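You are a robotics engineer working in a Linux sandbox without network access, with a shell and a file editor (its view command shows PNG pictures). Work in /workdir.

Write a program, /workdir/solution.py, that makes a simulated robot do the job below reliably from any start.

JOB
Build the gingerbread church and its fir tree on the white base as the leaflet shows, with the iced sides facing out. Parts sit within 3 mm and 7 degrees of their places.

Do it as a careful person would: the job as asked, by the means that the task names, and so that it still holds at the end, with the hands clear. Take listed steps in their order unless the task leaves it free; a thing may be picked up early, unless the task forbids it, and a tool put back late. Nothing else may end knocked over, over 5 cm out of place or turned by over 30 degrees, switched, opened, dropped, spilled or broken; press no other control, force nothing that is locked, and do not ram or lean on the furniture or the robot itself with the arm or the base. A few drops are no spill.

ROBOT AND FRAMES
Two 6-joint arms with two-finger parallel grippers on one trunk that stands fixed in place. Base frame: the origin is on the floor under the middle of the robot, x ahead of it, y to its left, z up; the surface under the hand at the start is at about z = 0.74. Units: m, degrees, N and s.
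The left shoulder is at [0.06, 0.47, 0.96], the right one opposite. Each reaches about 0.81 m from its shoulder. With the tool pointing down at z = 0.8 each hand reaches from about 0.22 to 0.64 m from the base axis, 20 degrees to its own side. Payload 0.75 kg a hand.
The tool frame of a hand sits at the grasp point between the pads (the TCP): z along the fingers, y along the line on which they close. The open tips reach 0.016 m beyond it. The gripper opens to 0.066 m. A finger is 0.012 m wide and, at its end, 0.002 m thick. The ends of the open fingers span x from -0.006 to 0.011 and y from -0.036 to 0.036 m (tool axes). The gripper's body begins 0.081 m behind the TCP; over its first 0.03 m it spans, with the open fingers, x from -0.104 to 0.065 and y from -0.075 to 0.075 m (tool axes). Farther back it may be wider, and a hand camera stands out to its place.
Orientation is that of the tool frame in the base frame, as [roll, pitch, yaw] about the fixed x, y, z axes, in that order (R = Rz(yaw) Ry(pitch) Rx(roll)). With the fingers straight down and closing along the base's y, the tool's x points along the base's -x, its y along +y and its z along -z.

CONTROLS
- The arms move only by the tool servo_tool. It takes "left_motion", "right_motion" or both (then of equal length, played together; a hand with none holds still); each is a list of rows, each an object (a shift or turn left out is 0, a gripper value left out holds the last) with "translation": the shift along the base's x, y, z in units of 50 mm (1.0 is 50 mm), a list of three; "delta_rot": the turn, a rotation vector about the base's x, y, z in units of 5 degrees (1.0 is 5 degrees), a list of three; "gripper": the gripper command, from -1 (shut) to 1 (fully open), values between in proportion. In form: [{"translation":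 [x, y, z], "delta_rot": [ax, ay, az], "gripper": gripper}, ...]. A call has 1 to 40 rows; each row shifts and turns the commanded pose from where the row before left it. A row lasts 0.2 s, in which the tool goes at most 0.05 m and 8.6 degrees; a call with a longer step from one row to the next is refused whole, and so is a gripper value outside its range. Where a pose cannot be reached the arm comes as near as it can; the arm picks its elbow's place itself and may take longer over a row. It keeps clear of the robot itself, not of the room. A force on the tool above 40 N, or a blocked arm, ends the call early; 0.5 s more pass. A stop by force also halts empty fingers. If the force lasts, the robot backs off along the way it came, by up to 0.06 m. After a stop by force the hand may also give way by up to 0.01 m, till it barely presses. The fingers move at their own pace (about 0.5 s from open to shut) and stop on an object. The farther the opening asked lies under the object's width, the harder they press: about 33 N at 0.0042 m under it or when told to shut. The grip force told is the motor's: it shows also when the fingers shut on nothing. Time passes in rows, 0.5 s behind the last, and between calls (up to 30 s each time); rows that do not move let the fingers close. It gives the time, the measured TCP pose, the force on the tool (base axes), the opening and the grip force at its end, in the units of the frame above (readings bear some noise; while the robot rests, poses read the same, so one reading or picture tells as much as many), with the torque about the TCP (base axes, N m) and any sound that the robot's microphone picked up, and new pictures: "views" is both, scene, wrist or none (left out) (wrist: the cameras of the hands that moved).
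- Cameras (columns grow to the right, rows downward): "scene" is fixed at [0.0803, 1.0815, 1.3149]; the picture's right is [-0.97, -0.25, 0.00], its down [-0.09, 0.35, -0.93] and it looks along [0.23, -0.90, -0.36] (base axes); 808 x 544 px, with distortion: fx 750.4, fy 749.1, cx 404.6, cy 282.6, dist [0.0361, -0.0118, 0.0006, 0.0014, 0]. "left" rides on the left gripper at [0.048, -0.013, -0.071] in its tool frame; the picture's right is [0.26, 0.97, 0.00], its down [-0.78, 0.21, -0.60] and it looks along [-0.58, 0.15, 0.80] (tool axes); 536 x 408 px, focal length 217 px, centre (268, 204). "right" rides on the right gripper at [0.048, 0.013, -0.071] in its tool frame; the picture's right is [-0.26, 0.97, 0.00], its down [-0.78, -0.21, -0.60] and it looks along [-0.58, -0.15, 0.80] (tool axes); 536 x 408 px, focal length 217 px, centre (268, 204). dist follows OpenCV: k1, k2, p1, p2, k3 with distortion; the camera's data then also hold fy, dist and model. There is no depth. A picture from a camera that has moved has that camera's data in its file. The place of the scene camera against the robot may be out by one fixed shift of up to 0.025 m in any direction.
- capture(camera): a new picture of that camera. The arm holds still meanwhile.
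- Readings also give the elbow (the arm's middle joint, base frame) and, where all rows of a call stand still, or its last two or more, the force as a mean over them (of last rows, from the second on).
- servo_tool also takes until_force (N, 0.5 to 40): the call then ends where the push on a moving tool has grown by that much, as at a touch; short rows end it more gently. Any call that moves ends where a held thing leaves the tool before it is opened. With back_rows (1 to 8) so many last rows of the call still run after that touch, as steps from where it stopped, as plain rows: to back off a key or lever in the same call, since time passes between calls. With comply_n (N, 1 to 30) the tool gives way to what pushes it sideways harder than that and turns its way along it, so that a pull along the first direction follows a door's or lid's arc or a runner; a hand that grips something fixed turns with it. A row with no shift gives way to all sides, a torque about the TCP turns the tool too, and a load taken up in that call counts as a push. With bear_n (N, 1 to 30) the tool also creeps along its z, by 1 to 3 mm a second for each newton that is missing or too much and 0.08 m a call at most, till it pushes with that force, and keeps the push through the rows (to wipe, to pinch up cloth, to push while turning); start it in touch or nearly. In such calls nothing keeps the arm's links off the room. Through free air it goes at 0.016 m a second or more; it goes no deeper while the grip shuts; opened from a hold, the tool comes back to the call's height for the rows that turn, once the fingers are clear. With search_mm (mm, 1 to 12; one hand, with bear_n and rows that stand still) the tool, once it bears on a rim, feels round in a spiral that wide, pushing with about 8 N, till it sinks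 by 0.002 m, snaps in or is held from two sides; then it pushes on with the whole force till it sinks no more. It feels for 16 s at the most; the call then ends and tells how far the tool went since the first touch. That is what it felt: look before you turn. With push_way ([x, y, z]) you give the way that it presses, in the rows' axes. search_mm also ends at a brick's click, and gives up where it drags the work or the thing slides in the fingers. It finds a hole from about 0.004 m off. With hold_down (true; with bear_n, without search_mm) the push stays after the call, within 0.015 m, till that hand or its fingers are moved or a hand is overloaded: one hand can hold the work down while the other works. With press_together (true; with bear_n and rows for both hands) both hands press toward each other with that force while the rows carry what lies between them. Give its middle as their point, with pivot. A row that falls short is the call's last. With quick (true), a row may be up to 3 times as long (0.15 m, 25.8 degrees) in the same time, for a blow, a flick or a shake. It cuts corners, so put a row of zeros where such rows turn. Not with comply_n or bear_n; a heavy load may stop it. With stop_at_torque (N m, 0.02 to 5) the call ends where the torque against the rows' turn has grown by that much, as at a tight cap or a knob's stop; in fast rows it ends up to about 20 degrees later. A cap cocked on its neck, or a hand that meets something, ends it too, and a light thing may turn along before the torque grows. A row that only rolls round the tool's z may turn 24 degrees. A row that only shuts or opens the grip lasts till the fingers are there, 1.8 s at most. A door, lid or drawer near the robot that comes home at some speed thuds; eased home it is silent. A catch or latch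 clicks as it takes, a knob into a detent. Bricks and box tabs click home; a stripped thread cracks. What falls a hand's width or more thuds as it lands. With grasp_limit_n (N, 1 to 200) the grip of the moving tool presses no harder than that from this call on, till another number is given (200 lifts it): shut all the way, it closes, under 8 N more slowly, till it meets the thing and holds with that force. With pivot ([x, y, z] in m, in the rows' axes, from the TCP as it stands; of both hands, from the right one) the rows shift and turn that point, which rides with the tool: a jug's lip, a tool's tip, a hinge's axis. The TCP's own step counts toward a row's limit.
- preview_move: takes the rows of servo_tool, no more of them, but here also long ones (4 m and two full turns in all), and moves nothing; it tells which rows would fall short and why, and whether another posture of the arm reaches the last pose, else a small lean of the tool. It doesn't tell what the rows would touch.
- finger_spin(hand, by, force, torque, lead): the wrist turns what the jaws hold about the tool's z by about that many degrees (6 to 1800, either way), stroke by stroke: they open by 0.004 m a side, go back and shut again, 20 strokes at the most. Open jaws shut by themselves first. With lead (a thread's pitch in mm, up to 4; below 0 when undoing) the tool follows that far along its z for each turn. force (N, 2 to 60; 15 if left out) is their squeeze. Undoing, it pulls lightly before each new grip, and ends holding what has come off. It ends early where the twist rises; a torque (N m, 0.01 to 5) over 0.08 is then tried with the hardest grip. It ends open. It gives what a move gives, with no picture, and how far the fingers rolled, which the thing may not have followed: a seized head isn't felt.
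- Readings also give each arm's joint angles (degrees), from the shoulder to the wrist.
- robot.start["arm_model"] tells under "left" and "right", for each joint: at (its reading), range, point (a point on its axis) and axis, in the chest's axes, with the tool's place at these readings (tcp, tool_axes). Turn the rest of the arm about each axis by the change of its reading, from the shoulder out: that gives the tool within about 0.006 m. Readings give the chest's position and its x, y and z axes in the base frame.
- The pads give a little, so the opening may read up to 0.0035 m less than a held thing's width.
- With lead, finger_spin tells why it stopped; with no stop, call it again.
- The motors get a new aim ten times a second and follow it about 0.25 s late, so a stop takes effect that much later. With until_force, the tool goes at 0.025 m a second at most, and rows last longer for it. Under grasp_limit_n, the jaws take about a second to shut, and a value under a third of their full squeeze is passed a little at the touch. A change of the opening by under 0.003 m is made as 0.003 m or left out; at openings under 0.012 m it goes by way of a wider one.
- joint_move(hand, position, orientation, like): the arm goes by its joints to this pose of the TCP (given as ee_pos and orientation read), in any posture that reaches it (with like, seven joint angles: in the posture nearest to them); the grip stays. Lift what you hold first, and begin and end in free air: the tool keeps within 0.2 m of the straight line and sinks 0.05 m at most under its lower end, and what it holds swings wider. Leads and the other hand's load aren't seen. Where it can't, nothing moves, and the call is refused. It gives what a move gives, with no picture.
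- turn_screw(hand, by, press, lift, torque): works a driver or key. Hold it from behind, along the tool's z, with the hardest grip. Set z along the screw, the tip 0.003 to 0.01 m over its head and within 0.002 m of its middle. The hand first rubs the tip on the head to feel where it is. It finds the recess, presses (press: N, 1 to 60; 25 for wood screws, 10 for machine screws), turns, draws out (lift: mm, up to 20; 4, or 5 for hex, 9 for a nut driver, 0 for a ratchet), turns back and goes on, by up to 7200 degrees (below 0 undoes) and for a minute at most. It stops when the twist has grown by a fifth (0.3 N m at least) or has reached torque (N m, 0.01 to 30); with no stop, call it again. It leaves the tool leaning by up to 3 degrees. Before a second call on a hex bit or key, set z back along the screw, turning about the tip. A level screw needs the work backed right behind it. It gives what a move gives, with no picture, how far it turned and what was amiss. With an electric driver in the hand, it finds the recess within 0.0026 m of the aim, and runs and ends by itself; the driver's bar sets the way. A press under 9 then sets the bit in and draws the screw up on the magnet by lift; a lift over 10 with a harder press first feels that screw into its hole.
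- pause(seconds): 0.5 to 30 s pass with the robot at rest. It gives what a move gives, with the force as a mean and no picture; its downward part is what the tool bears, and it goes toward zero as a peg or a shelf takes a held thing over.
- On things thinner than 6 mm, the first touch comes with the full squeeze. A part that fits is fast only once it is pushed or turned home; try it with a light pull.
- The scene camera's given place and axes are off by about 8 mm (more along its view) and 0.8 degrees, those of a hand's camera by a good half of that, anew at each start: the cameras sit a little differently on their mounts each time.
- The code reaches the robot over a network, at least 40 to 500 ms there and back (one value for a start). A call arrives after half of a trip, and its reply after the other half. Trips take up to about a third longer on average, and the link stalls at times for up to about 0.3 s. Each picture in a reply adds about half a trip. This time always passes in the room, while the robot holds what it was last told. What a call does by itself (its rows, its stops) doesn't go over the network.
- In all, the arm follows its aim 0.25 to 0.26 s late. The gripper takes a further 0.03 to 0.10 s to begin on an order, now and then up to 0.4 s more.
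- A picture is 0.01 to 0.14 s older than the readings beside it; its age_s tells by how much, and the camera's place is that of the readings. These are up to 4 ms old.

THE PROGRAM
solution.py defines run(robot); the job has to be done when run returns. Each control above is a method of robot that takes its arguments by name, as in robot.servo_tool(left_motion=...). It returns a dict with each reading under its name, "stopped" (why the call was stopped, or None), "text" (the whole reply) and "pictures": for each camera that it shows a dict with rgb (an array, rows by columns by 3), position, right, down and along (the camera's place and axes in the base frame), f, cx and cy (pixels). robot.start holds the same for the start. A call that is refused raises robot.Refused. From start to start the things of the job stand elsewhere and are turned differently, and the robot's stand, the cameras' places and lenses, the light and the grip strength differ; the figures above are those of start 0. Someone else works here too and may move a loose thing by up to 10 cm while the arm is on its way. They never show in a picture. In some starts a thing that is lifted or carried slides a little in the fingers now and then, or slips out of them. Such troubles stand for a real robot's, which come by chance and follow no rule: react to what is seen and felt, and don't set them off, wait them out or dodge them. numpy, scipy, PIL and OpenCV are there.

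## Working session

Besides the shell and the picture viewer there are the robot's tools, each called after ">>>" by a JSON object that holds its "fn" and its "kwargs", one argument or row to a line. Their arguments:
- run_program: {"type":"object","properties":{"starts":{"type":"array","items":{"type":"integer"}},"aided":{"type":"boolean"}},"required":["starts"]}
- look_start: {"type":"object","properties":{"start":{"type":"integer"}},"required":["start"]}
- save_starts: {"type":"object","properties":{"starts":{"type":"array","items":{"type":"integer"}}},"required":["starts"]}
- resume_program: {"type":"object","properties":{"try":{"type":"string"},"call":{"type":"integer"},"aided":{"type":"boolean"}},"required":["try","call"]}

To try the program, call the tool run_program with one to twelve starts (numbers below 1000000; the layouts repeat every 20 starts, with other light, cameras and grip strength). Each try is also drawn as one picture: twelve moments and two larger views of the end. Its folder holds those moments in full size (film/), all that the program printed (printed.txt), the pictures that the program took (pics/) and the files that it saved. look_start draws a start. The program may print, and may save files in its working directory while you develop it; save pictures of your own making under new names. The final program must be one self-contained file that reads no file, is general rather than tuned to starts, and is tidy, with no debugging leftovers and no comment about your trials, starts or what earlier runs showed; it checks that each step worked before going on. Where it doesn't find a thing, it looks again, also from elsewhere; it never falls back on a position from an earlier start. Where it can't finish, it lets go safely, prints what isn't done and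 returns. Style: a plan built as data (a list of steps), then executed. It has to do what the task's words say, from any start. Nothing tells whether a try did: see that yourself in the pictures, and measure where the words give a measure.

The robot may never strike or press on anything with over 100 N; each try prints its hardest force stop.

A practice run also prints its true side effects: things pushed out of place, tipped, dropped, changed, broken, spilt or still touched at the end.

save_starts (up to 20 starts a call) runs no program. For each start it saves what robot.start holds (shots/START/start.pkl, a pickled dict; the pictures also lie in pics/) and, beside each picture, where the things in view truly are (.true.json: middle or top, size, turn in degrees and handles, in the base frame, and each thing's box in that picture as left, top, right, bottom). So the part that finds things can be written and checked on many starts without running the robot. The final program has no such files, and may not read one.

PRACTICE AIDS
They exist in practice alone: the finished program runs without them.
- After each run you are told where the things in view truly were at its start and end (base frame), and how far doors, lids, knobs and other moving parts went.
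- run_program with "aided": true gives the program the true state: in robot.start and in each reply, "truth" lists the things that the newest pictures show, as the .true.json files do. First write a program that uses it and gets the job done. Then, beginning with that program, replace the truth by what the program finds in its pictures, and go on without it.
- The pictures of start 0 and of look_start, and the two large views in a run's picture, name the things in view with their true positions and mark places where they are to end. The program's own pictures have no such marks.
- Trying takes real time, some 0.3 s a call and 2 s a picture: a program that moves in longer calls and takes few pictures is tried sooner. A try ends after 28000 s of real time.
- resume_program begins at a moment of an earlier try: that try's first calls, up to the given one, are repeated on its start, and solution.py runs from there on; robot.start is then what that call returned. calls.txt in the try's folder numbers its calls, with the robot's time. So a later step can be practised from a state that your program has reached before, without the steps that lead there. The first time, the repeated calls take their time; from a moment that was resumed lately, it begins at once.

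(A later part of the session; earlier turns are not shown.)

```bash
cd /workdir && cat src/g_world.py
```

```text
from f_kin import *  # DEV

# ---------------------------------------------------------------- what is believed about the room
# One Kalman filter holds the errors of both arms, of their cameras and of every thing's pose.


def adjoint(frame):
    """Carries a small shift and turn, given in a frame, over to the base frame."""
    out = np.zeros((6, 6))
    out[:3, :3] = out[3:, 3:] = frame[:3, :3]
    out[:3, 3:] = np.cross(frame[:3, 3], frame[:3, :3].T).T
    return out


class Frame:
    """A pose that is estimated against a parent: another frame, an arm, or nothing."""

    def __init__(self, world, parent, local, doubt):
        self.world, self.parent, self.local = world, parent, local
        self.block = world.enrol(self, doubt)

    @property
    def pose(self):
        return self.local if self.parent is None else self.parent.pose @ self.local

    def motion(self):
        """How the frame moves with each of the filter's unknowns."""
        out = np.zeros((6, self.world.size)) if self.parent is None else self.parent.motion()
        out[:, self.block] += adjoint(self.pose)
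        return out

    def correct(self, step):
        self.local = self.local @ twist(step[self.block])

    def attach(self, parent):
        """Ties the frame, where it is now, to a new parent."""
        world, place = self.world, self.pose
        change = np.eye(world.size)
        change[self.block] = adjoint(inv(place)) @ (self.motion() - parent.motion())
        world.covariance = change @ world.covariance @ change.T
        world.loosen(self.block, spread(0.05, 0.05))
        self.parent, self.local = parent, inv(parent.pose) @ place

    def put(self, parent, place, doubt):
        """Forgets where the frame was and starts anew at the given place."""
        self.parent, self.local = parent, inv(parent.pose) @ place
        self.world.covariance[self.block, :] = self.world.covariance[:, self.block] = 0
        self.world.loosen(self.block, doubt)

    def unsettle(self, doubt, pivot=np.eye(4)):
        """Allows for a motion of this size about a pivot, which is given in the frame itself."""
        carry = adjoint(pivot) * doubt
        self.world.covariance[np.ix_(self.block, self.block)] += carry @ carry.T


class Thing(Frame):
    def __init__(self, world, shape, parent, local, doubt):
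        super().__init__(world, parent, local, doubt)
        self.shape, self.name, self.mesh = shape, shape.name, shape.mesh
        self.edges, self.match = 0, 0.0  # in the last picture: edge points due, and the share found
        self.area, self.alike = 0, 0.0  # pixels due, and the share that had its colours
        self.placed, self.stand = False, None
        self.haunts = []  # once it has been lost: the poses at which it is likeliest to turn up

    def level(self):
        """The room's axes at the thing's middle, in its own frame."""
        return pose(self.shape.middle, self.pose[:3, :3].T)


def bodies(things):
    return [(thing.mesh, thing.pose) for thing in things]


class ArmModel:
    """Where a tool truly is for given joint readings: each joint is offset and sags."""

    def __init__(self, world, hand):
        self.world, self.hand = world, hand
        self.q, self.opening, self.local = np.zeros(6), WIDEST, np.zeros(12)
        self.block = world.enrol(self, np.array([1, 1, 1, 2.5, 2.5, 4, 0.01, 0.1, 0.2, 0.6, 0.6, 0.01]) * DEG)
        self.camera = Frame(world, self, camera_mount(hand), spread(4, 0.4))

    def errors(self, q):
        return self.local[:6] + self.local[6:] * gravity_torques(self.hand, q)

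    def tool_at(self, q):
        return chain(self.hand, q + self.errors(q))[0]

    def joints_for(self, tool):
        q = joints(self.hand, tool)
        return q - self.errors(q - self.local[:6])

    @property
    def pose(self):
        return self.tool_at(self.q)

    def motion(self):
        _, points, axes = chain(self.hand, self.q + self.errors(self.q))
        columns = np.c_[np.cross(points, axes), axes].T
        out = np.zeros((6, self.world.size))
        out[:, self.block] = np.c_[columns, columns * gravity_torques(self.hand, self.q)]
        return out

    def correct(self, step):
        self.local = self.local + step[self.block]

    def moved_to(self, q):
        far = min(1.0, np.abs(q - self.q).max() / (40 * DEG))
        self.world.loosen(self.block[:6], np.array([0.06, 0.07, 0.09, 0.25, 0.25, 0.25]) * DEG * np.sqrt(far + 0.02))
        self.q = q


class View:
    """A picture, its lens and the pixels in it that tell nothing."""

    def __init__(self, picture):
        self.rgb = np.asarray(picture["rgb"])
        height, width = self.rgb.shape[:2]
        self.lens = Lens(picture["f"], picture["cx"] - 0.5, picture["cy"] - 0.5, width, height)
        self.told = pose(np.array(picture["position"]) * 1000,
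                         orthonormal([picture[axis] for axis in ("right", "down", "along")]))
        self.hidden = np.zeros((height, width), bool)

    def cropped(self, pixels, margin):
        """The part of the view around these pixels (row, column), in whole blocks of eight."""
        top, left = np.maximum(pixels.min(0) - margin, 0) // 8 * 8
        bottom, right = np.minimum(pixels.max(0) + margin, self.hidden.shape) // 8 * 8
        part = copy(self)
        part.rgb, part.hidden = self.rgb[top:bottom, left:right], self.hidden[top:bottom, left:right]
        part.lens = Lens(self.lens.f, *(self.lens.centre - (left, top)), right - left, bottom - top)
        return part

    def hide_hands(self, camera, arms):
        hands = np.max([hand_mask(self.lens, inv(arm.pose) @ camera, arm.opening) for arm in arms], 0)
        away = cv2.distanceTransform(1 - hands, cv2.DIST_L2, 3)
        soft = cv2.GaussianBlur(self.rgb, (3, 3), 0)
        black = ((soft.max(2) < 95) & (np.ptp(soft, axis=2) < 16) & (away < 25)).astype(np.uint8)
        black = cv2.dilate(cv2.erode(black, np.ones((11, 11), np.uint8)), np.ones((15, 15), np.uint8))
        self.hidden = (away < 3) | (black > 0)


# Passes of a fit: the picture's scale, the pixels searched, and the misses (full pixels) still heeded.
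CLOSE = ((0.5, 4, 5, 1.5), (1.0, 3, 2.5, 0.8), (1.0, 2, 1.0, 0.6))
WIDE = ((0.25, 4, 12, 4), (0.5, 5, 8, 2), *CLOSE)
WIDER = ((0.125, 4, 25, 8), (0.125, 4, 16, 6), *WIDE)
SHAPE_DOUBT = np.r_[spread(0.12, 0.2), 0.3, 0.3, 0.3]  # how far a picture may mislead about a pose and three sizes


# How a thing may have moved about a pivot in its own frame: as a rule, and at most.
Play = namedtuple("Play", "pivot near far")


def skin(thing, count):
    """Points all over a thing, about so many on its largest side: where each lies, the way it faces, and its hue."""
    cell = np.sqrt(np.prod(np.sort(thing.shape.size)[1:]) / count)
    lens, rows = Lens(5000 / cell, 50, 50, 101, 101), []
    for turn in (*rx(np.arange(4) * np.pi / 2), *ry(np.array([-1, 1]) * np.pi / 2)):
        camera = pose(thing.shape.middle, turn) @ pose(-5000 * UP)
        face_at, nearness, colours, _ = render(lens, camera, [(thing.mesh, np.eye(4))])
        v, u = np.nonzero(face_at)
        points = apply(camera, lens.rays(np.c_[u, v]) / nearness[v, u, None])
        rows.append(np.c_[points, np.tile(-turn[:, 2], (len(u), 1)), hue(colours)[face_at[v, u]]])
    return np.split(np.vstack(rows).astype(np.float32), (3, 6), axis=1)


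class Palette:
    """How well a picture's colours speak for poses of one thing, given where the others are."""

    def __init__(self, view, camera, thing, count):
        self.lens, self.camera = view.lens.scaled(0.5), camera
        self.points, self.normals, self.hues = skin(thing, count)
        rgb, hidden = (cv2.resize(image.astype(np.float32), None, None, 0.5, 0.5, cv2.INTER_AREA)
                       for image in (view.rgb, view.hidden))
        rest = Drawing(self.lens, camera, bodies(other for other in thing.world.things if other is not thing))
        self.seen, self.nearness = hue(balanced(rgb, rest.rgb, hidden == 0)), rest.nearness + hidden
        self.new = ((np.linalg.norm(self.seen - hue(rest.rgb), axis=2) > CLOSE_HUE) | (rest.owner <= 0)) & (hidden == 0)
        main_hues = hue(thing.mesh.colours[0]), np.median(self.hues[abs(self.normals[:, 1]) > 0.5], 0)
        plain = np.min([np.linalg.norm(self.seen - own, axis=2) for own in main_hues], 0) < CLOSE_HUE
        self.plain = cv2.morphologyEx(plain.astype(np.uint8), cv2.MORPH_CLOSE, np.ones((5, 5), np.uint8)) > 0

    def showing(self, places):
        """For each pose and each point of the skin: its pixel's row and column, and how large it shows there."""
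        local = (inv(self.camera) @ places).astype(np.float32)
        turns = local[:, :3, :3].swapaxes(1, 2)
        near = self.points @ turns + local[:, None, :3, 3]
        facing = np.maximum(-np.einsum("ijk,ijk->ij", near, self.normals @ turns), 0) / np.linalg.norm(near, axis=2)
        u, v = np.moveaxis(np.rint(np.clip(self.lens.project(near), -1, 9999)).astype(int), -1, 0)
        inside = (u >= 0) & (v >= 0) & (u < self.lens.width) & (v < self.lens.height)
        pixels = v * inside, u * inside
        enlarged = (150 / np.clip(near[..., 2], 40, 150)) ** 2
        return pixels, facing * enlarged * (inside & (self.nearness[pixels] * near[..., 2] < 1))

    def worth(self, places):
        """For each pose, how much of the thing's visible skin shows its colours, less how much does not."""
        pixels, shown = self.showing(places)
        found = np.maximum(((self.seen[pixels] - self.hues) ** 2).sum(-1) < CLOSE_HUE ** 2, 0.5 * self.plain[pixels])
        return (shown * np.where(found > 0, found * (0.1 + 0.9 * self.new[pixels]), -1)).sum(1)


def hunt(thing, play, worth, toll):
    """The move within its play that gives a thing the worthiest pose, and what that gains over staying."""
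    chance = np.random.default_rng(0)
    steps = chance.uniform(-1, 1, (3000, 6)) * play.far
    steps[:1200, 3:] = 0
    for size in (0.12, 0.06, 0.03, 0):
        moves = play.pivot @ twist(steps) @ inv(play.pivot)
        scores = worth(thing.pose @ moves) - toll * np.linalg.norm(steps / (play.far + 1e-9), axis=1)
        steps = np.repeat(steps[np.argsort(-scores)[:30]], 16, 0)
        steps[1:] += size * play.far * chance.normal(size=steps[1:].shape)
    return moves[scores.argmax()], scores.max() - worth(thing.pose[None])[0]


def likely_moves(view, camera, thing, play):
    """Yields moves after which a thing's edges, or its colours, would lie clearly better on the picture's."""
    things, palette = thing.world.things, Palette(view, camera, thing, 400)
    found = Matches(view.rgb, view.hidden, view.lens, camera, bodies(things), 2, 0.5)
    own = np.nonzero(found.body == things.index(thing))[0][:160]
    if len(own) >= 10:
        whole = palette.showing(thing.pose[None])[1].sum() + 5
        for worth in (lambda places: found.likeness(own, inv(camera) @ places),
                      lambda places: palette.worth(places) / whole):
            move, gain = hunt(thing, play, worth, 0.02)
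            if gain > 0.06:
                yield move


class World:
    def __init__(self):
        self.members, self.covariance = [], np.zeros((0, 0))
        self.things, self.missing = [], []  # those whose places are known, and those still to be found
        self.spots = []  # where to look to see the whole mat

    @property
    def size(self):
        return len(self.covariance)

    def enrol(self, member, doubt):
        block = np.arange(self.size, self.size + len(doubt))
        self.members.append(member)
        self.covariance = np.pad(self.covariance, (0, len(doubt)))
        self.loosen(block, doubt)
        return block

    def loosen(self, block, doubt):
        self.covariance[block, block] += np.square(doubt)

    def state(self):
        return self.covariance.copy(), [dict(vars(thing)) for thing in self.things], [m.local for m in self.members]

    def restore(self, state):
        self.covariance = state[0].copy()
        for thing, attributes in zip(self.things, state[1]):
            vars(thing).update(attributes)
        for member, local in zip(self.members, state[2]):
            member.local = local

    def add(self, shape, parent, local, doubt):
        self.things.append(Thing(self, shape, parent, local, doubt))
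        return self.things[-1]

    def jostle(self):
        """Allows for the work to have been nudged."""
        for thing in self.things:
            if thing.placed:
                thing.unsettle(spread((0.2, 0.2, 0), (0, 0, 0.08)) if thing.shape is BASE else spread(0.1, 0.3))

    def shift(self, step):
        for member in self.members:
            member.correct(step)

    def pin(self, frame, other, spot, wanted, doubt):
        """Takes it as measured that a frame has the wanted pose against another, judged at a spot of that other."""
        back = inv(other.pose @ spot)
        miss = untwist(back @ other.pose @ wanted @ inv(back @ frame.pose))
        link = adjoint(back) @ (frame.motion() - other.motion())
        gain = self.covariance @ link.T @ np.linalg.inv(link @ self.covariance @ link.T + np.diag(doubt ** 2))
        self.shift(gain @ miss)
        self.covariance = self.covariance - gain @ link @ self.covariance

    def evidence(self, view, camera, things, found, tolerance, trust):
        """Sums up what the matched edges say, as information about the filter's unknowns."""
        eye, eye_motion = camera.pose, camera.motion()
        information, pull = np.zeros((self.size, self.size)), np.zeros(self.size)
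        for number, thing in enumerate(things):
            own = found.body == number
            thing.edges, thing.match = int(own.sum()), 0.0
            thing.area, thing.alike = found.area[number], found.alike[number] / (found.area[number] + 1)
            if thing.edges < 6:
                continue
            points, across = apply(thing.pose, found.points[own]), found.across[own]
            near = apply(inv(eye), points)
            miss = ((found.seen[own] - view.lens.project(near)) * across).sum(1)
            weight = np.clip((found.score[own] - 0.55) / 0.3, 0, 1) / (1 + (miss / tolerance) ** 2) ** 2
            thing.match = float(np.mean(weight > 0.2))
            if thing.match < trust:
                continue
            slope = np.c_[across, -(across * near[:, :2]).sum(1) / near[:, 2]] * view.lens.f / near[:, 2:]
            slope, middle = slope @ eye[:3, :3].T, points.mean(0)
            stretch = (slope @ thing.pose[:3, :3]) * (found.points[own] - thing.shape.middle) / thing.shape.size
            rows = np.c_[slope, np.cross(points - middle, slope), stretch]
            square = rows.T @ (rows * weight[:, None]) / tolerance ** 2
            cap = np.linalg.inv(np.eye(9) + square * SHAPE_DOUBT ** 2)
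            link = adjoint(pose(-middle)) @ (thing.motion() - eye_motion)
            information += link.T @ (cap[:6] @ square[:, :6] @ link)
            pull += link.T @ (cap[:6] @ (rows.T @ (weight * miss))) / tolerance ** 2
        return information, pull

    def fit(self, view, camera, passes=CLOSE, things=None):
        """Adjusts all poses until the drawn edges lie on those in the picture."""
        things = self.things if things is None else things
        prior, total = np.linalg.inv(self.covariance), np.zeros(self.size)
        for scale, reach, first, last in passes:
            found = Matches(view.rgb, view.hidden, view.lens, camera.pose, bodies(things), reach, scale)
            for tolerance in np.geomspace(first, last, 4):
                information, pull = self.evidence(view, camera, things, found, tolerance, 0.25 * (reach <= 2))
                step = np.linalg.solve(prior + information, pull - prior @ total)
                self.shift(step)
                total += step
        covariance = np.linalg.inv(prior + information)
        self.covariance = (covariance + covariance.T) / 2

    def agreement(self, without=None):
        """The share of the model's edges that the last fit found."""
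        things = [thing for thing in self.things if thing is not without]
        return (sum(thing.match * thing.edges for thing in things) + 20) / (sum(thing.edges for thing in things) + 30)

    def explain(self, view, arm, loose=None, play=None):
        """Fits a hand's picture, searching as widely as it takes; an unexplained picture changes nothing.

        The loose thing counts as moved within its play if that explains the picture clearly better.
        """
        before, fits = self.state(), []
        for passes, slack in ((CLOSE, 0.0), (WIDE, 0.3), (WIDER, 1.0)):
            self.restore(before)
            self.loosen(arm.block[:6], slack * DEG)
            start = self.state()
            self.fit(view, arm.camera, passes)
            fits.append((self.agreement(loose) - 0.04 * len(fits), start, self.state()))
            if max(fit[0] for fit in fits) > 0.7 - 0.15 * len(fits):
                break
        agreement, start, fitted = max(fits, key=lambda fit: fit[0])
        self.restore(fitted if agreement > 0.22 else (before[0], fitted[1], before[2]))
        self.said = [round(fit[0], 2) for fit in fits]  # DEV
        if not loose or loose.match > 0.8:
            return
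        best, bar = self.state(), max(loose.match + 0.09, 0.27)
        steady = loose.local  # DEV
        self.said += [round(loose.match, 2)]  # DEV
        for jump in (np.eye(4), *likely_moves(view, arm.camera.pose, loose, play)):
            self.restore(start)
            loose.local = loose.local @ jump
            loose.unsettle(play.near, play.pivot)
            self.fit(view, arm.camera, WIDE)
            self.said += [round(loose.match, 2)]  # DEV
            if loose.match > bar and self.agreement(loose) > max(agreement - 0.15, 0.22):
                best, bar = self.state(), loose.match + 0.03
                self.said += ["TAKEN", untwist(inv(steady @ play.pivot) @ loose.local @ play.pivot)]  # DEV
        self.restore(best)
```

```bash
cd /workdir && cat src/c_render.py src/d_match.py src/f_kin.py
```

```text
from a_geom import *  # DEV

# ---------------------------------------------------------------- drawing the model


class Face:
    """A flat patch of one colour; loops that run the other way round are holes. Rounded ones are not shaded."""

    def __init__(self, loops, colour, rounded=False):
        self.loops = [np.array(loop, float) for loop in loops]
        first = self.loops[0]
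        normal = np.cross(first, np.roll(first, -1, 0)).sum(0)
        self.normal, self.colour, self.rounded = normal / norm(normal), colour, rounded


class Mesh:
    """Faces packed into arrays."""

    def __init__(self, faces):
        self.faces = faces
        self.tails = np.vstack([loop for f in faces for loop in f.loops])
        self.heads = np.vstack([np.roll(loop, -1, 0) for f in faces for loop in f.loops])
        self.cuts = np.cumsum([0] + [sum(map(len, f.loops)) for f in faces])
        self.normals = np.array([f.normal for f in faces])
        self.colours = np.array([f.colour for f in faces], float)
        self.rounded = np.array([f.rounded for f in faces])


class Lens:
    def __init__(self, f, cx, cy, width, height):
        self.f, self.centre, self.width, self.height = f, np.array([cx, cy]), width, height

    def scaled(self, k):
        cx, cy = (self.centre + 0.5) * k - 0.5
        return Lens(self.f * k, cx, cy, int(self.width * k), int(self.height * k))

    def project(self, points):
        return points[..., :2] / np.maximum(points[..., 2:], 1e-3) * self.f + self.centre

    def rays(self, pixels):
        flat = (np.asarray(pixels, float) - self.centre) / self.f
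        return np.concatenate([flat, np.ones_like(flat[..., :1])], -1)


NEAR = 4.0


def clip_near(loop):
    out = []
    for a, b in zip(loop, np.roll(loop, -1, 0)):
        if a[2] >= NEAR:
            out.append(a)
        if (a[2] >= NEAR) != (b[2] >= NEAR):
            out.append(a + (b - a) * (NEAR - a[2]) / (b[2] - a[2]))
    return np.array(out).reshape(-1, 3)


def covered(tails, heads, left, top, width, height):
    """The pixel centres of a window that lie inside the given outline."""
    rows = np.arange(top, top + height)
    edge, row = np.nonzero((tails[:, 1:] <= rows) != (heads[:, 1:] <= rows))
    a, run = tails[edge], heads[edge] - tails[edge]
    x = a[:, 0] + (rows[row] - a[:, 1]) * run[:, 0] / run[:, 1]
    winding = np.zeros((height, width + 1), np.int8)
    column = np.clip(np.ceil(x) - left, 0, width).astype(int)
    np.add.at(winding, (row, column), np.sign(run[:, 1]).astype(np.int8))
    return np.cumsum(winding, 1, dtype=np.int8)[:, :width] != 0


def render(lens, camera, bodies):
    """Draws (mesh, pose) pairs: face numbers, 1 / depth, each face's colour and its body."""
    face_at = np.zeros((lens.height, lens.width), np.int16)
    nearness = np.zeros(face_at.shape, np.float32)
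    colours, owners = [np.zeros(3)], [-1]
    limit = np.array([lens.width, lens.height])
    us = ((np.arange(lens.width) - lens.centre[0]) / lens.f).astype(np.float32)
    vs = ((np.arange(lens.height) - lens.centre[1]) / lens.f).astype(np.float32)[:, None]
    for number, (mesh, place) in enumerate(bodies):
        local = inv(camera) @ place
        tails, normals = apply(local, mesh.tails), mesh.normals @ local[:3, :3].T
        starts = mesh.cuts[:-1]
        offsets = (normals * tails[starts]).sum(1)
        closest = np.minimum.reduceat(tails[:, 2], starts)
        farthest = np.maximum.reduceat(tails[:, 2], starts)
        flat_tails, flat_heads = lens.project(tails), lens.project(apply(local, mesh.heads))
        shade = np.where(mesh.rounded, 0.8, 0.55 + 0.45 * np.clip(mesh.normals @ place[2, :3], -0.4, 1))
        for i in np.nonzero((offsets < -1e-3) & (farthest > NEAR))[0]:
            if closest[i] < NEAR:
                loops = [lens.project(clip_near(apply(local, loop))) for loop in mesh.faces[i].loops]
                a, b = np.vstack(loops), np.vstack([np.roll(loop, -1, 0) for loop in loops])
            else:
                a, b = flat_tails[starts[i]:mesh.cuts[i + 1]], flat_heads[starts[i]:mesh.cuts[i + 1]]
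            left, top = np.clip(np.ceil(a.min(0)), 0, limit).astype(int)
            right, bottom = np.clip(np.ceil(a.max(0)), 0, limit).astype(int)
            if right <= left or bottom <= top:
                continue
            plane = (normals[i] / offsets[i]).astype(np.float32)
            near = (plane[0] * us[left:right] + plane[2]) + plane[1] * vs[top:bottom]
            window = nearness[top:bottom, left:right]
            shown = covered(a, b, left, top, right - left, bottom - top) & (near > window)
            np.copyto(window, near, where=shown)
            np.copyto(face_at[top:bottom, left:right], len(colours), where=shown)
            colours.append(mesh.colours[i] * shade[i])
            owners.append(number)
    return face_at, nearness, np.array(colours, np.float32), np.array(owners)


class Drawing:
    """The model as a camera would show it, with each pixel's nearest body and depth."""

    def __init__(self, lens, camera, bodies, fineness=2):
        face_at, nearness, colours, owners = render(lens.scaled(fineness), camera, bodies)
        packed = np.c_[np.clip(colours, 0, 255), 255 * (owners <= 0)].astype(np.uint8)
        packed[owners <= 0, :3] = self.ground = bodies[0][0].colours[0].astype(np.float32)
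        large = packed.view(np.uint32)[:, 0][face_at].view(np.uint8).reshape(*face_at.shape, 4)
        small = cv2.resize(large, (lens.width, lens.height), interpolation=cv2.INTER_AREA).astype(np.float32)
        self.rgb, self.bare = small[..., :3], small[..., 3:] / 255
        middle = (slice(fineness // 2, None, fineness),) * 2
        self.nearness = nearness[middle]
        self.owner = owners[face_at[middle]]

    def over(self, backdrop):
        """The drawing with this backdrop in place of the first body, the ground."""
        return self.rgb + self.bare * (backdrop - self.ground)
from c_render import *  # DEV

# ---------------------------------------------------------------- fitting the model to a picture

CONTRASTS = np.array([[0.3, 0.55, 0.15], [1.3, -1.1, -0.2], [-0.3, -0.5, 0.8]], np.float32)
STEP = 0.5  # pixels between the samples of a profile across an edge
HALF = 6  # samples on either side of the edge
ALIKE, CLOSE_HUE = 0.42, 0.33  # hues that differ by less count as the same: at an edge, and within a patch
GLARE = 0.6  # pixels by which a bright patch spreads over a black one


def hue(rgb):
    """Colour without brightness."""
    log = np.log(np.maximum(rgb, 0) + 12.0)
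    return np.stack([log[..., 0] - log[..., 1], log[..., 2] - log[..., 1]], -1)


def edge_points(rgb, usable, most):
    """Pixels on the edges of a drawing, with the direction across each."""
    contrast = rgb @ CONTRASTS.T
    gx, gy = (cv2.Scharr(contrast, -1, *d, scale=1 / 32) for d in ((1, 0), (0, 1)))
    xx, yy, xy = (np.einsum("ijk,ijk->ij", a, b) for a, b in ((gx, gx), (gy, gy), (gx, gy)))
    power = xx + yy
    v, u = np.nonzero((power > 50) & usable)
    xx, yy, xy = (cv2.GaussianBlur(m, (5, 5), 1.0)[v, u] for m in (xx, yy, xy))
    angle = 0.5 * np.arctan2(2 * xy, xx - yy)
    across = np.c_[np.cos(angle), np.sin(angle)]
    du, dv = np.rint(across).astype(int).T
    keep = (power[v, u] >= power[v + dv, u + du]) & (power[v, u] > power[v - dv, u - du])
    keep = np.nonzero(keep & (np.hypot(xx - yy, 2 * xy) > 0.6 * (xx + yy)))[0]
    keep = np.random.default_rng(0).permutation(keep)[:most]
    return np.c_[u, v][keep], across[keep]


def profiles(image, pixels, across, half):
    at = pixels[:, None] + (np.arange(-half, half + 1) * STEP)[:, None] * across[:, None]
    return cv2.remap(image, at.astype(np.float32), None, cv2.INTER_CUBIC, borderMode=cv2.BORDER_REPLICATE)


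def slide(drawn, seen, reach):
    """Where along each seen profile the drawn one fits best (pixels), and how well (up to 1)."""
    window = np.exp(-0.5 * ((np.arange(2 * HALF) - HALF + 0.5) / 3.6) ** 2).astype(np.float32)
    want, have = (np.diff(p @ CONTRASTS.T, axis=1) for p in (drawn, seen))
    weighted = want * window[:, None]
    own = (weighted * want).sum((1, 2))[:, None]
    count = 2 * reach + 1
    power = (have * have).sum(2)
    cross = np.stack([np.einsum("ijk,ijk->i", weighted, have[:, k:k + 2 * HALF]) for k in range(count)], 1)
    other = np.stack([power[:, k:k + 2 * HALF] @ window for k in range(count)], 1)
    likeness = cross / np.sqrt(own * (other + 0.04 * own) + 1e-6)
    want_hue, have_hue = hue(drawn), hue(seen)
    dough = np.minimum(want_hue[:, 2, :1], want_hue[:, -3, :1]) > 0.35  # on both sides: either may be the lighter
    likeness = np.where(dough, np.maximum(likeness, -0.9 * likeness), likeness)
    wrong = sum(np.linalg.norm(have_hue[:, k:k + count] - want_hue[:, k, None], axis=2) for k in (2, 2 * HALF - 2))
    score = likeness - 0.6 * np.maximum(wrong - 0.3, 0)
    best = np.argmax(score - 0.12 * np.linspace(-1, 1, count) ** 2, 1)
    rows, inner = np.arange(len(best)), np.clip(best, 1, count - 2)
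    before, here, after = (likeness[rows, inner + k] for k in (-1, 0, 1))
    fine = np.clip(0.5 * (after - before) / np.maximum(2 * here - before - after, 1e-3), -1, 1)
    return (inner + fine - reach) * STEP, np.where(best == inner, score[rows, best], 0)


def backdrop(rgb, free, ground):
    """What lies behind the things, continued from the free pixels around them."""
    blend = np.dstack([rgb * free[..., None], free]).astype(np.float32)
    blend = cv2.blur(blend, (13, 13)) + 0.02 * cv2.blur(blend, (41, 41)) + np.float32(1e-4 * np.r_[ground, 1])
    return blend[..., :3] / blend[..., 3:]


def balanced(rgb, drawn, where):
    """The picture with the brightness and the colour cast of the drawing."""
    seen, drawn = rgb[where][::5], drawn[where][::5]
    ratio = ((seen + 2) / (drawn + 2))[np.linalg.norm(hue(seen) - hue(drawn), axis=1) < ALIKE]
    ratio = np.vstack([ratio[(ratio[:, 1] > 0.4) & (ratio[:, 1] < 2.2)], np.ones((9, 3), np.float32)])
    return rgb / (np.median(ratio / ratio[:, 1:2], 0) * np.median(ratio[:, 1]))


def shrunk(mask, by):
    return cv2.erode(mask.astype(np.uint8), np.ones((2 * by + 1,) * 2, np.uint8), borderValue=0) > 0


class Matches:
    """Edge points of the model (in their body's frame) and the line in the picture where each lies.

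    The first body is the ground: it is replaced by what the picture shows.
    """

    def __init__(self, rgb, hidden, lens, camera, bodies, reach, scale=1.0, fineness=3, most=6000):
        small = lens.scaled(scale)
        size = (small.width, small.height)
        rgb = cv2.resize(rgb.astype(np.float32), size, interpolation=cv2.INTER_AREA)
        hidden = cv2.resize(hidden.astype(np.float32), size, interpolation=cv2.INTER_AREA) > 0
        if scale < 1:
            rgb = cv2.GaussianBlur(rgb, (5, 5), 0.55)
        drawing = Drawing(small, camera, bodies, fineness)
        free = shrunk(drawing.owner <= 0, int(reach) + 1)
        rgb = balanced(rgb, drawing.rgb, ~hidden & (drawing.owner > 0))
        drawn = cv2.GaussianBlur(drawing.over(backdrop(rgb, free & ~hidden, drawing.ground)), (5, 5), 0.65)
        pixels, across = edge_points(drawn, shrunk(~hidden, 2) & ~shrunk(drawing.owner <= 0, 1), most)
        if len(pixels) == 0:
            pixels, across = np.full((1, 2), 3), np.array([[1.0, 0.0]])
        steps = int(reach / STEP)
        wanted = profiles(drawn, pixels, across, HALF)
        offset, self.score = slide(wanted, profiles(rgb, pixels, across, HALF + steps), steps)
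        before, after = wanted[:, HALF - 3].sum(1), wanted[:, HALF + 3].sum(1)
        offset += GLARE * scale * (after - before) / (after + before + 1)
        beside = np.rint(pixels[:, None] + np.array([0, -1, 1, -1.8, 1.8])[:, None] * across[:, None]).astype(int)
        near = drawing.nearness[beside[..., 1], beside[..., 0]]
        u, v = beside[np.arange(len(beside)), np.argmax(near * [1, 0.997, 0.997, 0.985, 0.985], 1)].T
        self.body = np.maximum(drawing.owner[v, u], 0)
        world = apply(camera, small.rays(pixels) / np.maximum(drawing.nearness[v, u], 1e-4)[:, None])
        back = np.array([inv(place) for _, place in bodies])[self.body]
        self.points = np.einsum("nij,nj->ni", back[:, :3, :3], world) + back[:, :3, 3]
        self.seen = (pixels + offset[:, None] * across + 0.5) / scale - 0.5
        self.across, self.sides = across, wanted[:, [HALF - 3, HALF + 3]]
        self.lens, self.picture = small, np.dstack([rgb, ~hidden]).astype(np.float32)
        self.miss = offset / scale  # DEV
        shown = (drawing.owner > 0) & ~hidden
        alike = np.linalg.norm(hue(drawn[shown]) - hue(rgb[shown]), axis=1) < ALIKE
        self.area, self.alike = (np.bincount(drawing.owner[shown], w, len(bodies)) / scale ** 2 for w in (None, alike))

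    def likeness(self, some, places):
        """For each pose of their body against the camera, how well some of the edges are found there (up to 1)."""
        pixels = self.lens.project(apply(places, self.points[some])).astype(np.float32)
        aside = np.float32(3 * STEP * self.across[some])
        seen = [cv2.remap(self.picture, pixels + k * aside, None, cv2.INTER_LINEAR) for k in (-1, 1)]
        drawn = self.sides[some].swapaxes(0, 1)
        want, have = ((after - before)[..., :3] @ CONTRASTS.T for before, after in (drawn, seen))
        own, other = (want * want).sum(-1), (have * have).sum(-1)
        parallel = np.maximum((want * have).sum(-1), 0) ** 2 / (own * (other + 0.2 * own) + 1)
        alike = sum(np.linalg.norm(hue(a) - hue(b), axis=-1) < ALIKE for a, b in zip(seen, drawn)) / 2
        return np.where(np.minimum(*seen)[..., 3] > 0.9, parallel * alike, 0.2).mean(1)
from e_shapes import *  # DEV

# ---------------------------------------------------------------- the robot's own geometry

SIDE = {"left": 1, "right": -1}
UPPER_ARM, FOREARM, HAND = np.array([60.0, 0, 300]), 300.0, 199.7
CRANK = np.arctan2(UPPER_ARM[0], UPPER_ARM[2])
LOWEST, HIGHEST = np.array([-150, -95, 30, -150, 16, -168]) * DEG, np.array([150, 66, 160, 150, 120, 168]) * DEG
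DOWN = np.diag([-1.0, 1.0, -1.0])
WIDEST = 66.0
FINGER = np.array([(0.1, 16), (8.3, 16), (19.4, -32), (24.7, -42.3), (27.3, -46.8), (27.3, -49.5), (25.7, -53),
                   (18, -70), (-10, -70), (-25, -54)])  # its outline in the tool's x and z


def shoulder(hand):
    return np.array([60.0, 470.0 * SIDE[hand], 960.0])


def camera_mount(hand):
    s = SIDE[hand]
    axes = [[0.2555 * s, 0.9668, 0], [-0.776, 0.205 * s, -0.5966], [-0.5768, 0.1525 * s, 0.8025]]
    return pose((48, -12.8 * s, -71.2), orthonormal(axes))


def chain(hand, q):
    """For joint angles (one set or many): the tool's pose, and a point and direction of each axis."""
    q = np.moveaxis(np.asarray(q, float), -1, 0)
    waist = rz(q[0])
    upper = waist @ ry(q[1])
    fore = upper @ ry(q[2] - np.pi / 2)
    rolled = fore @ rx(q[3])
    last = rolled @ ry(q[4]) @ rx(q[5])
    elbow = shoulder(hand) + upper @ UPPER_ARM
    root, wrist = np.broadcast_to(shoulder(hand), elbow.shape), elbow + FOREARM * fore[..., 0]
    axes = [waist[..., 2], waist[..., 1], waist[..., 1], fore[..., 0], rolled[..., 1], last[..., 0]]
    tool = pose(wrist + HAND * last[..., 0], last @ ry(np.pi / 2))
    return tool, np.stack([root, root, elbow, wrist, wrist, wrist], -2), np.stack(axes, -2)


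def joints(hand, tool):
    """The joint angles for tool poses; out of reach, the elbow comes out straight."""
    wrist = tool[..., :3, 3] - HAND * tool[..., :3, 2] - shoulder(hand)
    out, upper = np.hypot(wrist[..., 0], wrist[..., 1]), norm(UPPER_ARM)
    bend = np.arccos(np.clip(((wrist ** 2).sum(-1) - upper ** 2 - FOREARM ** 2) / (2 * upper * FOREARM), -1, 1))
    waist = np.arctan2(wrist[..., 1], wrist[..., 0])
    lean = np.arctan2(out, wrist[..., 2]) - np.arctan2(FOREARM * np.sin(bend), upper + FOREARM * np.cos(bend))
    rest = ry(np.pi / 2 - lean - bend) @ rz(-waist) @ tool[..., :3, :3] @ ry(-np.pi / 2)
    return np.stack([waist, lean - CRANK, bend + CRANK, np.arctan2(rest[..., 1, 0], -rest[..., 2, 0]),
                     np.arccos(np.clip(rest[..., 0, 0], -1, 1)), np.arctan2(rest[..., 0, 1], rest[..., 0, 2])], -1)


def leeway(q):
    """Degrees that the tightest joint has left; negative where the pose is not to be used."""
    return np.minimum(q - LOWEST, HIGHEST - q).min(-1) / DEG


def gravity_torques(hand, q):
    """Roughly what each joint bears of the arm's weight, in N m."""
    tool, points, axes = chain(hand, q)
    root, elbow, wrist = (points[..., k, :] for k in (1, 2, 3))
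    links = ((root + elbow) / 2, 2), ((elbow + wrist) / 2, 3), (wrist + 85 * tool[..., :3, 2], 6)
    return sum((axes * np.cross(centre[..., None, :] - points, -0.008 * UP)).sum(-1) * (np.arange(6) < carried)
               for centre, carried in links)


def finger_sides(opening):
    """The outlines of the inner and the outer side of both fingers, in the tool's frame."""
    back = 16 - FINGER[:, 1]
    sides = [np.c_[FINGER[:, 0], opening / 2 + y, FINGER[:, 1]] for y in (0.1 * back, 2 + 0.39 * np.minimum(back, 72))]
    return np.array([[side * [1, sign, 1] for side in sides] for sign in (1, -1)])


@cache
def hand_balls(opening):
    """Balls (x, y, z, radius) that stand for the fingers, the gripper's body and its cameras."""
    balls = [(48, 0, -82, 28), (-55, 0, -115, 30), (-88, 0, -115, 32), (0, 0, -135, 36), (0, 0, -175, 36)]
    balls += [(x, y, -88, 20) for x in (-12, 20) for y in (-57, -28, 0, 28, 57)]
    for back in (0, 5, 11, 18, 26, 36, 48, 62):
        xs = np.linspace(-0.36 * back, 8.3 + 0.23 * back + 5 * (back > 50), 2 + back // 14)
        for x, y, sign in product(xs, (0.1 * back, 2 + 0.39 * back), (-1, 1)):
            balls.append((x, sign * (opening / 2 + y), 16 - back, 0.03 * back))
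    return np.array(balls, float)


def hand_mask(lens, camera, opening):
    """Which pixels a hand covers, for a camera given in its tool's frame."""
    mask = np.zeros((lens.height, lens.width), np.uint8)
    for inner, outer in apply(inv(camera), finger_sides(opening)):
        for polygon in [inner, outer, *np.stack([inner, np.roll(inner, 1, 0), np.roll(outer, 1, 0), outer], 1)]:
            polygon = lens.project(clip_near(polygon))
            if len(polygon):
                cv2.fillPoly(mask, [np.rint(np.clip(polygon, -2e4, 2e4)).astype(np.int32)], 1)
    if norm(camera[:3, 3] - camera_mount("left")[:3, 3]) > 45:
        for *middle, radius in hand_balls(opening):
            near = apply(inv(camera), middle)
            if near[2] > radius > 10:
                cv2.circle(mask, lens.project(near).astype(int).tolist(), int(lens.f * radius / near[2]), 1, -1)
    return mask


def seat_of_camera(hand, lens, rgb, opening):
    """The camera's pose on the hand, from where the dark fingers show in its picture."""
    light = np.log(np.clip(rgb.max(2), 25, 130).astype(np.float32))
    shares = np.linspace(0, 1, 12)[:, None]
    tails, runs = [], []
    for inner, outer in finger_sides(opening):
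        for a, b, length in ((outer[1], outer[2], 0.7), (inner[0], inner[-1], 0.9), (inner[0], inner[1], 1.0)):
            tails.append(a + (b - a) * length * shares)
            runs.append(np.tile((b - a) / norm(b - a), (len(shares), 1)))
    tails, runs, camera = np.vstack(tails), np.vstack(runs), camera_mount(hand)
    here, ahead = (lens.project(apply(inv(camera), points)) for points in (tails, tails + runs))
    outward = (ahead - here)[:, ::-1] * [-1, 1] / np.linalg.norm(ahead - here, axis=1)[:, None]
    outward *= np.repeat([-1, 1, -1, 1, -1, 1], len(shares))[:, None]
    for step, count, blur in ((1.5, 8, 3.0), (0.5, 4, 1.5), (0.15, 4, 0.8)):
        shifts = np.array(list(product(range(-count, count + 1), repeat=3))) * step
        pixels = lens.project(apply(inv(camera), tails - shifts[:, None]))
        soft = cv2.GaussianBlur(light, (0, 0), blur)
        outside, inside = (cv2.remap(soft, (pixels + k * blur * outward).astype(np.float32), None, cv2.INTER_LINEAR,
                                     borderMode=cv2.BORDER_REPLICATE) for k in (1, -1))
        camera = shifted(camera, shifts[np.argmax((outside - inside).sum(1))])
    return camera
```

```bash
cd /workdir && cat dev/harness.py dev/t47.py dev/lg.sh; ls runs | tail -8; df -h /workdir | tail -1
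```

```text
from common import *
from l_main import *
import l_main,a_geom,e_shapes,h_arm,traceback,copyreg,glob
SHAPES=[s for s in vars(e_shapes).values() if isinstance(s,Shape)]; SHAPES+=[s.stand for s in SHAPES if s.stand]
def shape_no(k): return SHAPES[k]
copyreg.pickle(Shape,lambda s:(shape_no,(SHAPES.index(s),)))
def fmt(x):
    if isinstance(x,Transfer):
        g=lambda g:g and '%s t%.0f'%(np.round(apply(g.tool,PAD)),np.arccos(np.clip(-g.tool[2,2],-1,1))/DEG)
        return '%.1f %s %s %s'%(x.cost,x.part.name,x.arm.hand,g(x.grip))+('' if x.meeting is None else ' -> %s %s at %s'%(x.taker.hand,g(x.second),np.round(x.meeting[:3,3])))
    if isinstance(x,np.ndarray): return e6(x) if x.shape==(6,) else str(np.round(x,1))
    if isinstance(x,tuple): return ' '.join(map(fmt,x))
    return '%.2f'%x if isinstance(x,float) else str(x)
class Counted:
    def __init__(s,robot): s.r,s.n,s.start,s.last,s.Refused=robot,0,robot.start,robot.start,getattr(robot,'Refused',KeyError)
    def __getattr__(s,k):
        f=getattr(s.r,k)
        def g(**kw): s.n+=1; s.last=f(**kw); return s.last
        return g
class Log:
    def __init__(s,robot):
        s.robot,s.k,s.out,s.t0=robot,0,open('out.txt','w',buffering=1),time.time(); HOOK[0]=s.p; HOOK[1]=s.m; s.mv=open('moves.pkl','wb',buffering=0); os.makedirs('L',exist_ok=True)
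        study=Arm.study
        def logged(a,*x): study(a,*x); s.shot(a,*x)
        Arm.study=logged
    def p(s,*a): print(s.robot.n,*map(fmt,a),file=s.out)
    def m(s,a,n,pace,touching): pickle.dump((s.robot.n,a.hand,n,pace,touching,a.wanted,a.q,a.aim,a.lead,0,a.force,a.reply['time']),s.mv)
    def shot(s,a,near=None):
        w=a.world; near=near or a.held or min([t for t in w.things if t.shape in GRIPS] or w.things,key=lambda t:norm(apply(t.pose,t.shape.boxes[-1,0])-apply(a.pose,(0,0,30))))
        pickle.dump(dict(hand=a.hand,view=a.view,cam=a.camera.pose,things=[(t.shape,t.pose) for t in w.things],q=a.q,opening=a.opening,truth=a.reply.get('truth'),focus=w.things.index(near) if near in w.things else 0,n=s.robot.n),open('L/%03d.pkl'%s.k,'wb'))
        s.p('#%d'%s.k,a.hand[0],'t%.0f/%.0f'%(a.reply['time'],time.time()-s.t0),near.name,near.edges,near.match,int(near.area),float(near.alike),'|',*w.said); s.k+=1
    def save(s,arms,i):
        for a in arms: a.robot=None
        pickle.dump((arms,i,s.robot.n),open('state%02d.pkl'%i,'wb'))
        for a in arms: a.robot=s.robot
def dropper(log,R):
    move=Arm.move; S=dict(armed=False)
    def patched(a,path=(),opening=None,look=None,pace=1.0,**k):
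        if S['armed'] and a.held and len(path) and pace==1.0:
            S['armed']=False; stops=between([a.wanted,*path],20); n=int(R.uniform(.1,.65)*len(stops))+1
            rows=a.rows(stops[:n],1.0)[:38]; g=2*(a.grip.width-a.grip.bite)/WIDEST-1; rows[max(0,len(rows)-4)]['gripper']=min(1,g+.3)
            a.read(a.robot.servo_tool(**{a.hand+'_motion':rows+[{},{'gripper':g}]})); a.wanted=a.q; part,a.held=a.held,None
            log.p('EVENT drop',part.name,part.pose[:3,3]); raise Lost(part,'was dropped')
        return move(a,path,opening,look,pace,**k)
    Arm.move=patched
    return S
def go(robot,resume=None,last=16,drops=(),skip=()):
    robot=Counted(robot); log=Log(robot)
    D=dropper(log,np.random.default_rng(int(robot.start['left_ee_pos'][0]*1e4))); gone=[]
    l_main.unfinished=lambda w:[s for s in unfinished(w) if not any(s is g for g in gone)]
    def step(arms,mishaps):
        w=arms[0].world; i=[s is (l_main.unfinished(w) or PLAN[-1:])[0] for s in PLAN].index(True)
        if not mishaps: log.save(arms,i); log.p('STEP',i,PLAN[i].shape.name)
        if drops:
            w.spots=[]
            if not mishaps: D['armed']=i in drops
            if len(mishaps)>=4 or i in skip or sum('nowhere' in str(m) for m in mishaps):
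                log.p('EVENT skip',i); get_clear(arms)
                for a in arms:
                    if a.held:
                        with suppress(Trouble): put_away(a)
                    if a.held: p=a.held; a.held=None; a.move(opening=60,rest=2); w.things.remove(p)
                w.missing.clear(); mishaps.clear(); gone.append(PLAN[i])
                if not l_main.unfinished(w): raise SystemExit
                return step(arms,mishaps)
        if i>=last or (last==0 and w.missing): raise SystemExit
    HOOK[2]=step
    try:
        if resume:
            arms,first,robot.n=pickle.load(open(resume,'rb')); it=iter(arms)
            for a in arms: a.robot=robot
            l_main.World=lambda:arms[0].world; l_main.Arm=lambda *a:next(it); l_main.take_stock=lambda *a:0
        l_main.run(robot)
    except SystemExit: pass
    except Exception: traceback.print_exc(file=log.out)
"""t47.py RUN name ids...: search for a lost part offline"""
from v import *
class A_:
    def __init__(s,cam): s.cam=cam; s.camera=s; s.local=np.eye(4)
    def tool_at(s,q): return s.cam
def trial(run,name,ids):
    rs=[load(run,i) for i in ids]; w=World(); sh=[s for s in SHAPES if name in s.name][0]
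    for s,p in rs[-1]['things']: w.add(s,None,p,spread(.2,.1))
    t=Thing(w,sh,w.things[0],np.eye(4),spread(1,1)); shots=[Shot(A_(r['cam']),0,r['view']) for r in rs]; t0=time.time()
    P=list(islice(tumbled(t,shots),3)); print('%.1fs'%(time.time()-t0),[(t['centre'],t.get('yaw'),t.get('tilt')) for r in rs[:1] for t in r['truth'] or [] if name in t['name']])
    for p in P:
        s=sighting(Guess(t,p,None,ASKEW),shots,w.things,spread(3,.6)); q=s.guess.place
        print(np.round(apply(p,sh.middle)),np.round(p[:3,2],2),np.round(p[2,1],2),'->',np.round(apply(q,sh.middle)),np.round(q[:3,2],2),np.round(q[2,1],2),int(s.merit),round(s.share,2))
    return [overlay(r['view'],r['cam'],w.things+[T(sh,p) for p in P[:1]]) for r in rs]
if __name__=='__main__': mont(trial(sys.argv[1],sys.argv[2],list(map(int,sys.argv[3:]))),cols=3)
awk -v a=$2 -v b=$3 '$1>=a && $1<=b' /workdir/runs/$1/out.txt | grep -E '^[0-9]' | cut -c1-${4:-170}
017_start19
017_start3
018_start1
018_start12
019_start22
019_start32
020_start25
020_start40
/dev/vda        252G  4.8G   77G   6% /
```

```bash
cd /workdir && for r in runs/01[6-9]_* runs/020_*; do echo $r; awk '/transfer/{n=$4" "$5; h=$0~/left/?"L":"R"} /shut/{printf "%s:%s/%s/%s  ", substr(n,1,7),$3,$4,$5}END{print ""}' $r/out.txt | cut -c1-900; done
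```

```text
runs/016_start20

runs/017_start1

runs/017_start12

runs/017_start19

runs/017_start3

runs/018_start1
gable w:3.00/6.80/23.40  gable w:3.00/6.70/23.70  long wa:3.00/6.70/23.60  long wa:3.00/6.80/22.50  narrow :3.00/6.70/22.70  narrow :3.00/6.70/23.40  wide to:3.00/6.70/23.60  wide to:3.00/6.70/23.90  roof ri:3.00/18.70/13.20  roof ri:3.00/19.10/12.50  roof le:3.00/19.10/15.80  pepperm:1.70/9.40/4.00  pepperm:2.20/8.50/16.30  tower l:4.00/55.60/12.80  tower l:4.00/55.60/12.50  fir tre:3.00/6.70/24.20  spire f:3.00/7.00/24.50  fir tre:1.20/7.70/4.30  spire t:3.00/7.40/24.40  
runs/018_start12
gable w:3.00/7.00/17.30  gable w:3.00/6.70/17.60  gable w:3.00/7.00/17.50  gable w:3.00/7.00/16.20  long wa:3.00/7.00/17.90  long wa:3.00/6.70/17.30  long wa:3.00/7.00/16.90  narrow :3.00/7.00/17.20  narrow :3.00/7.00/16.50  wide to:3.00/7.00/16.70  wide to:3.00/7.00/17.10  
runs/019_start22
gable w:3.00/6.70/25.80  gable w:3.00/6.70/26.80  long wa:3.00/6.50/26.80  long wa:3.00/6.70/27.00  narrow :3.00/6.50/25.50  narrow :3.00/6.50/25.70  wide to:3.00/6.70/23.50  wide to:3.00/6.50/26.50  roof ri:3.00/19.00/10.90  roof ri:3.00/19.50/12.30  roof le:3.00/19.20/12.40  roof le:3.00/19.00/9.00  pepperm:1.70/9.50/5.00  tower l:4.00/56.00/8.60  tower l:4.00/56.00/9.80  fir tre:3.00/7.00/25.00  spire f:3.00/7.00/27.90  fir tre:1.20/7.50/5.20  spire t:3.00/7.50/14.20  
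runs/019_start32
gable w:3.00/6.70/24.30  gable w:3.00/6.60/25.60  gable w:3.00/6.70/25.70  gable w:3.00/6.60/27.00  long wa:3.00/6.70/24.60  long wa:3.00/6.60/25.80  long wa:3.00/6.70/24.30  narrow :3.00/6.60/26.30  narrow :3.00/6.60/25.80  wide to:3.00/6.60/25.10  wide to:3.00/6.60/25.50  roof le:3.00/18.70/11.90  roof le:3.00/19.10/12.10  roof le:3.00/18.90/9.00  pepperm:1.70/9.30/4.40  tower l:4.00/55.80/11.80  tower l:4.00/55.60/12.00  fir tre:3.00/6.70/24.80  spire f:3.00/7.00/27.40  fir tre:2.50/45.70/6.10  fir tre:1.20/7.60/2.90  fir tre:1.20/7.20/1.60  fir tre:1.38/7.00/2.50  fir tre:1.20/7.00/2.90  fir tre:1.20/7.00/2.60  fir tre:1.20/7.00/3.00  
runs/020_start25
gable w:3.00/6.80/25.20  gable w:3.00/6.80/26.50  gable w:3.00/6.80/25.10  long wa:3.00/6.80/25.60  long wa:3.00/6.80/24.90  long wa:3.00/6.80/25.80  long wa:6/55.40/15.90  narrow :3.00/6.60/27.50  wide to:3.00/6.60/25.50  wide to:4.50/52.00/11.30  wide to:3.00/6.60/24.80  wide to:3.00/7.00/9.00  wide to:3.00/7.20/9.30  wide to:4.50/51.80/13.10  wide to:3.00/6.60/24.70  roof ri:3.00/19.20/8.20  roof le:3.00/19.40/8.80  roof le:3.00/18.80/8.80  roof ri:3.00/19.20/8.70  roof ri:3.00/19.20/9.00  roof ri:3.00/19.40/11.80  roof ri:3.00/19.60/9.30  pepperm:1.70/12.40/0.00  pepperm:1.95/9.20/5.70  pepperm:1.70/9.20/0.00  pepperm:1.95/8.40/0.00  pepperm:2.25/8.60/0.00  pepperm:2.59/7.20/0.10  pepperm:2.97/6.40/0.00  tower l:4.00/56.20/9.40  tower l:4.00/56.20/9.10  tower l:4.00/56.20/9.20  fir tre:3.00/6.80/26.30  fir tre:3.00/6.60/24.80  spire f:3.00/6.60/25.50  fir tre:1.35/7.60/5.40  fir tre:
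runs/020_start40
gable w:3.00/6.80/25.30  gable w:3.00/6.80/25.90  long wa:3.00/6.80/24.60  long wa:6/55.00/20.60  long wa:3.00/6.80/24.10  long wa:3.00/6.80/24.00  long wa:3.00/6.80/24.20  narrow :3.00/6.60/24.90  narrow :3.00/6.80/23.80  narrow :3.00/8.10/19.30  narrow :4.50/51.30/32.60  narrow :3.00/7.00/24.70  wide to:3.00/6.80/23.60  wide to:4.50/49.70/0.10  wide to:5.17/48.80/0.10  wide to:5.95/47.70/0.10  wide to:6.84/46.70/0.00  wide to:7.87/45.80/0.00  roof ri:3.00/19.00/13.70  roof ri:3.00/19.00/16.60  roof ri:3.00/18.90/13.70  roof ri:3.00/18.90/14.60  roof ri:3.00/18.70/14.00  roof ri:3.00/18.60/12.60  roof ri:3.00/18.90/13.40  roof ri:3.00/19.00/13.50  pepperm:1.70/9.40/4.60  tower l:4.00/55.60/12.10  fir tre:3.00/6.90/25.20  fir tre:3.00/6.20/23.50  spire f:3.00/6.60/26.70  spire f:3.00/6.80/24.80  spire f:3.00/6.80/25.70  
```

```bash
cd /workdir && grep -il "dent" runs/*/*.txt | head; grep -ih "dent" runs/*/*.txt | cut -c1-300 | head -20; ls runs/019_start22
```

```text
L
calls.txt
film
film.png
moves.pkl
out.txt
pics
printed.txt
solution.py
state00.pkl
state01.pkl
state02.pkl
state03.pkl
state04.pkl
state05.pkl
state06.pkl
state07.pkl
state08.pkl
state09.pkl
state10.pkl
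state11.pkl
state12.pkl
state13.pkl
state14.pkl
state15.pkl
```

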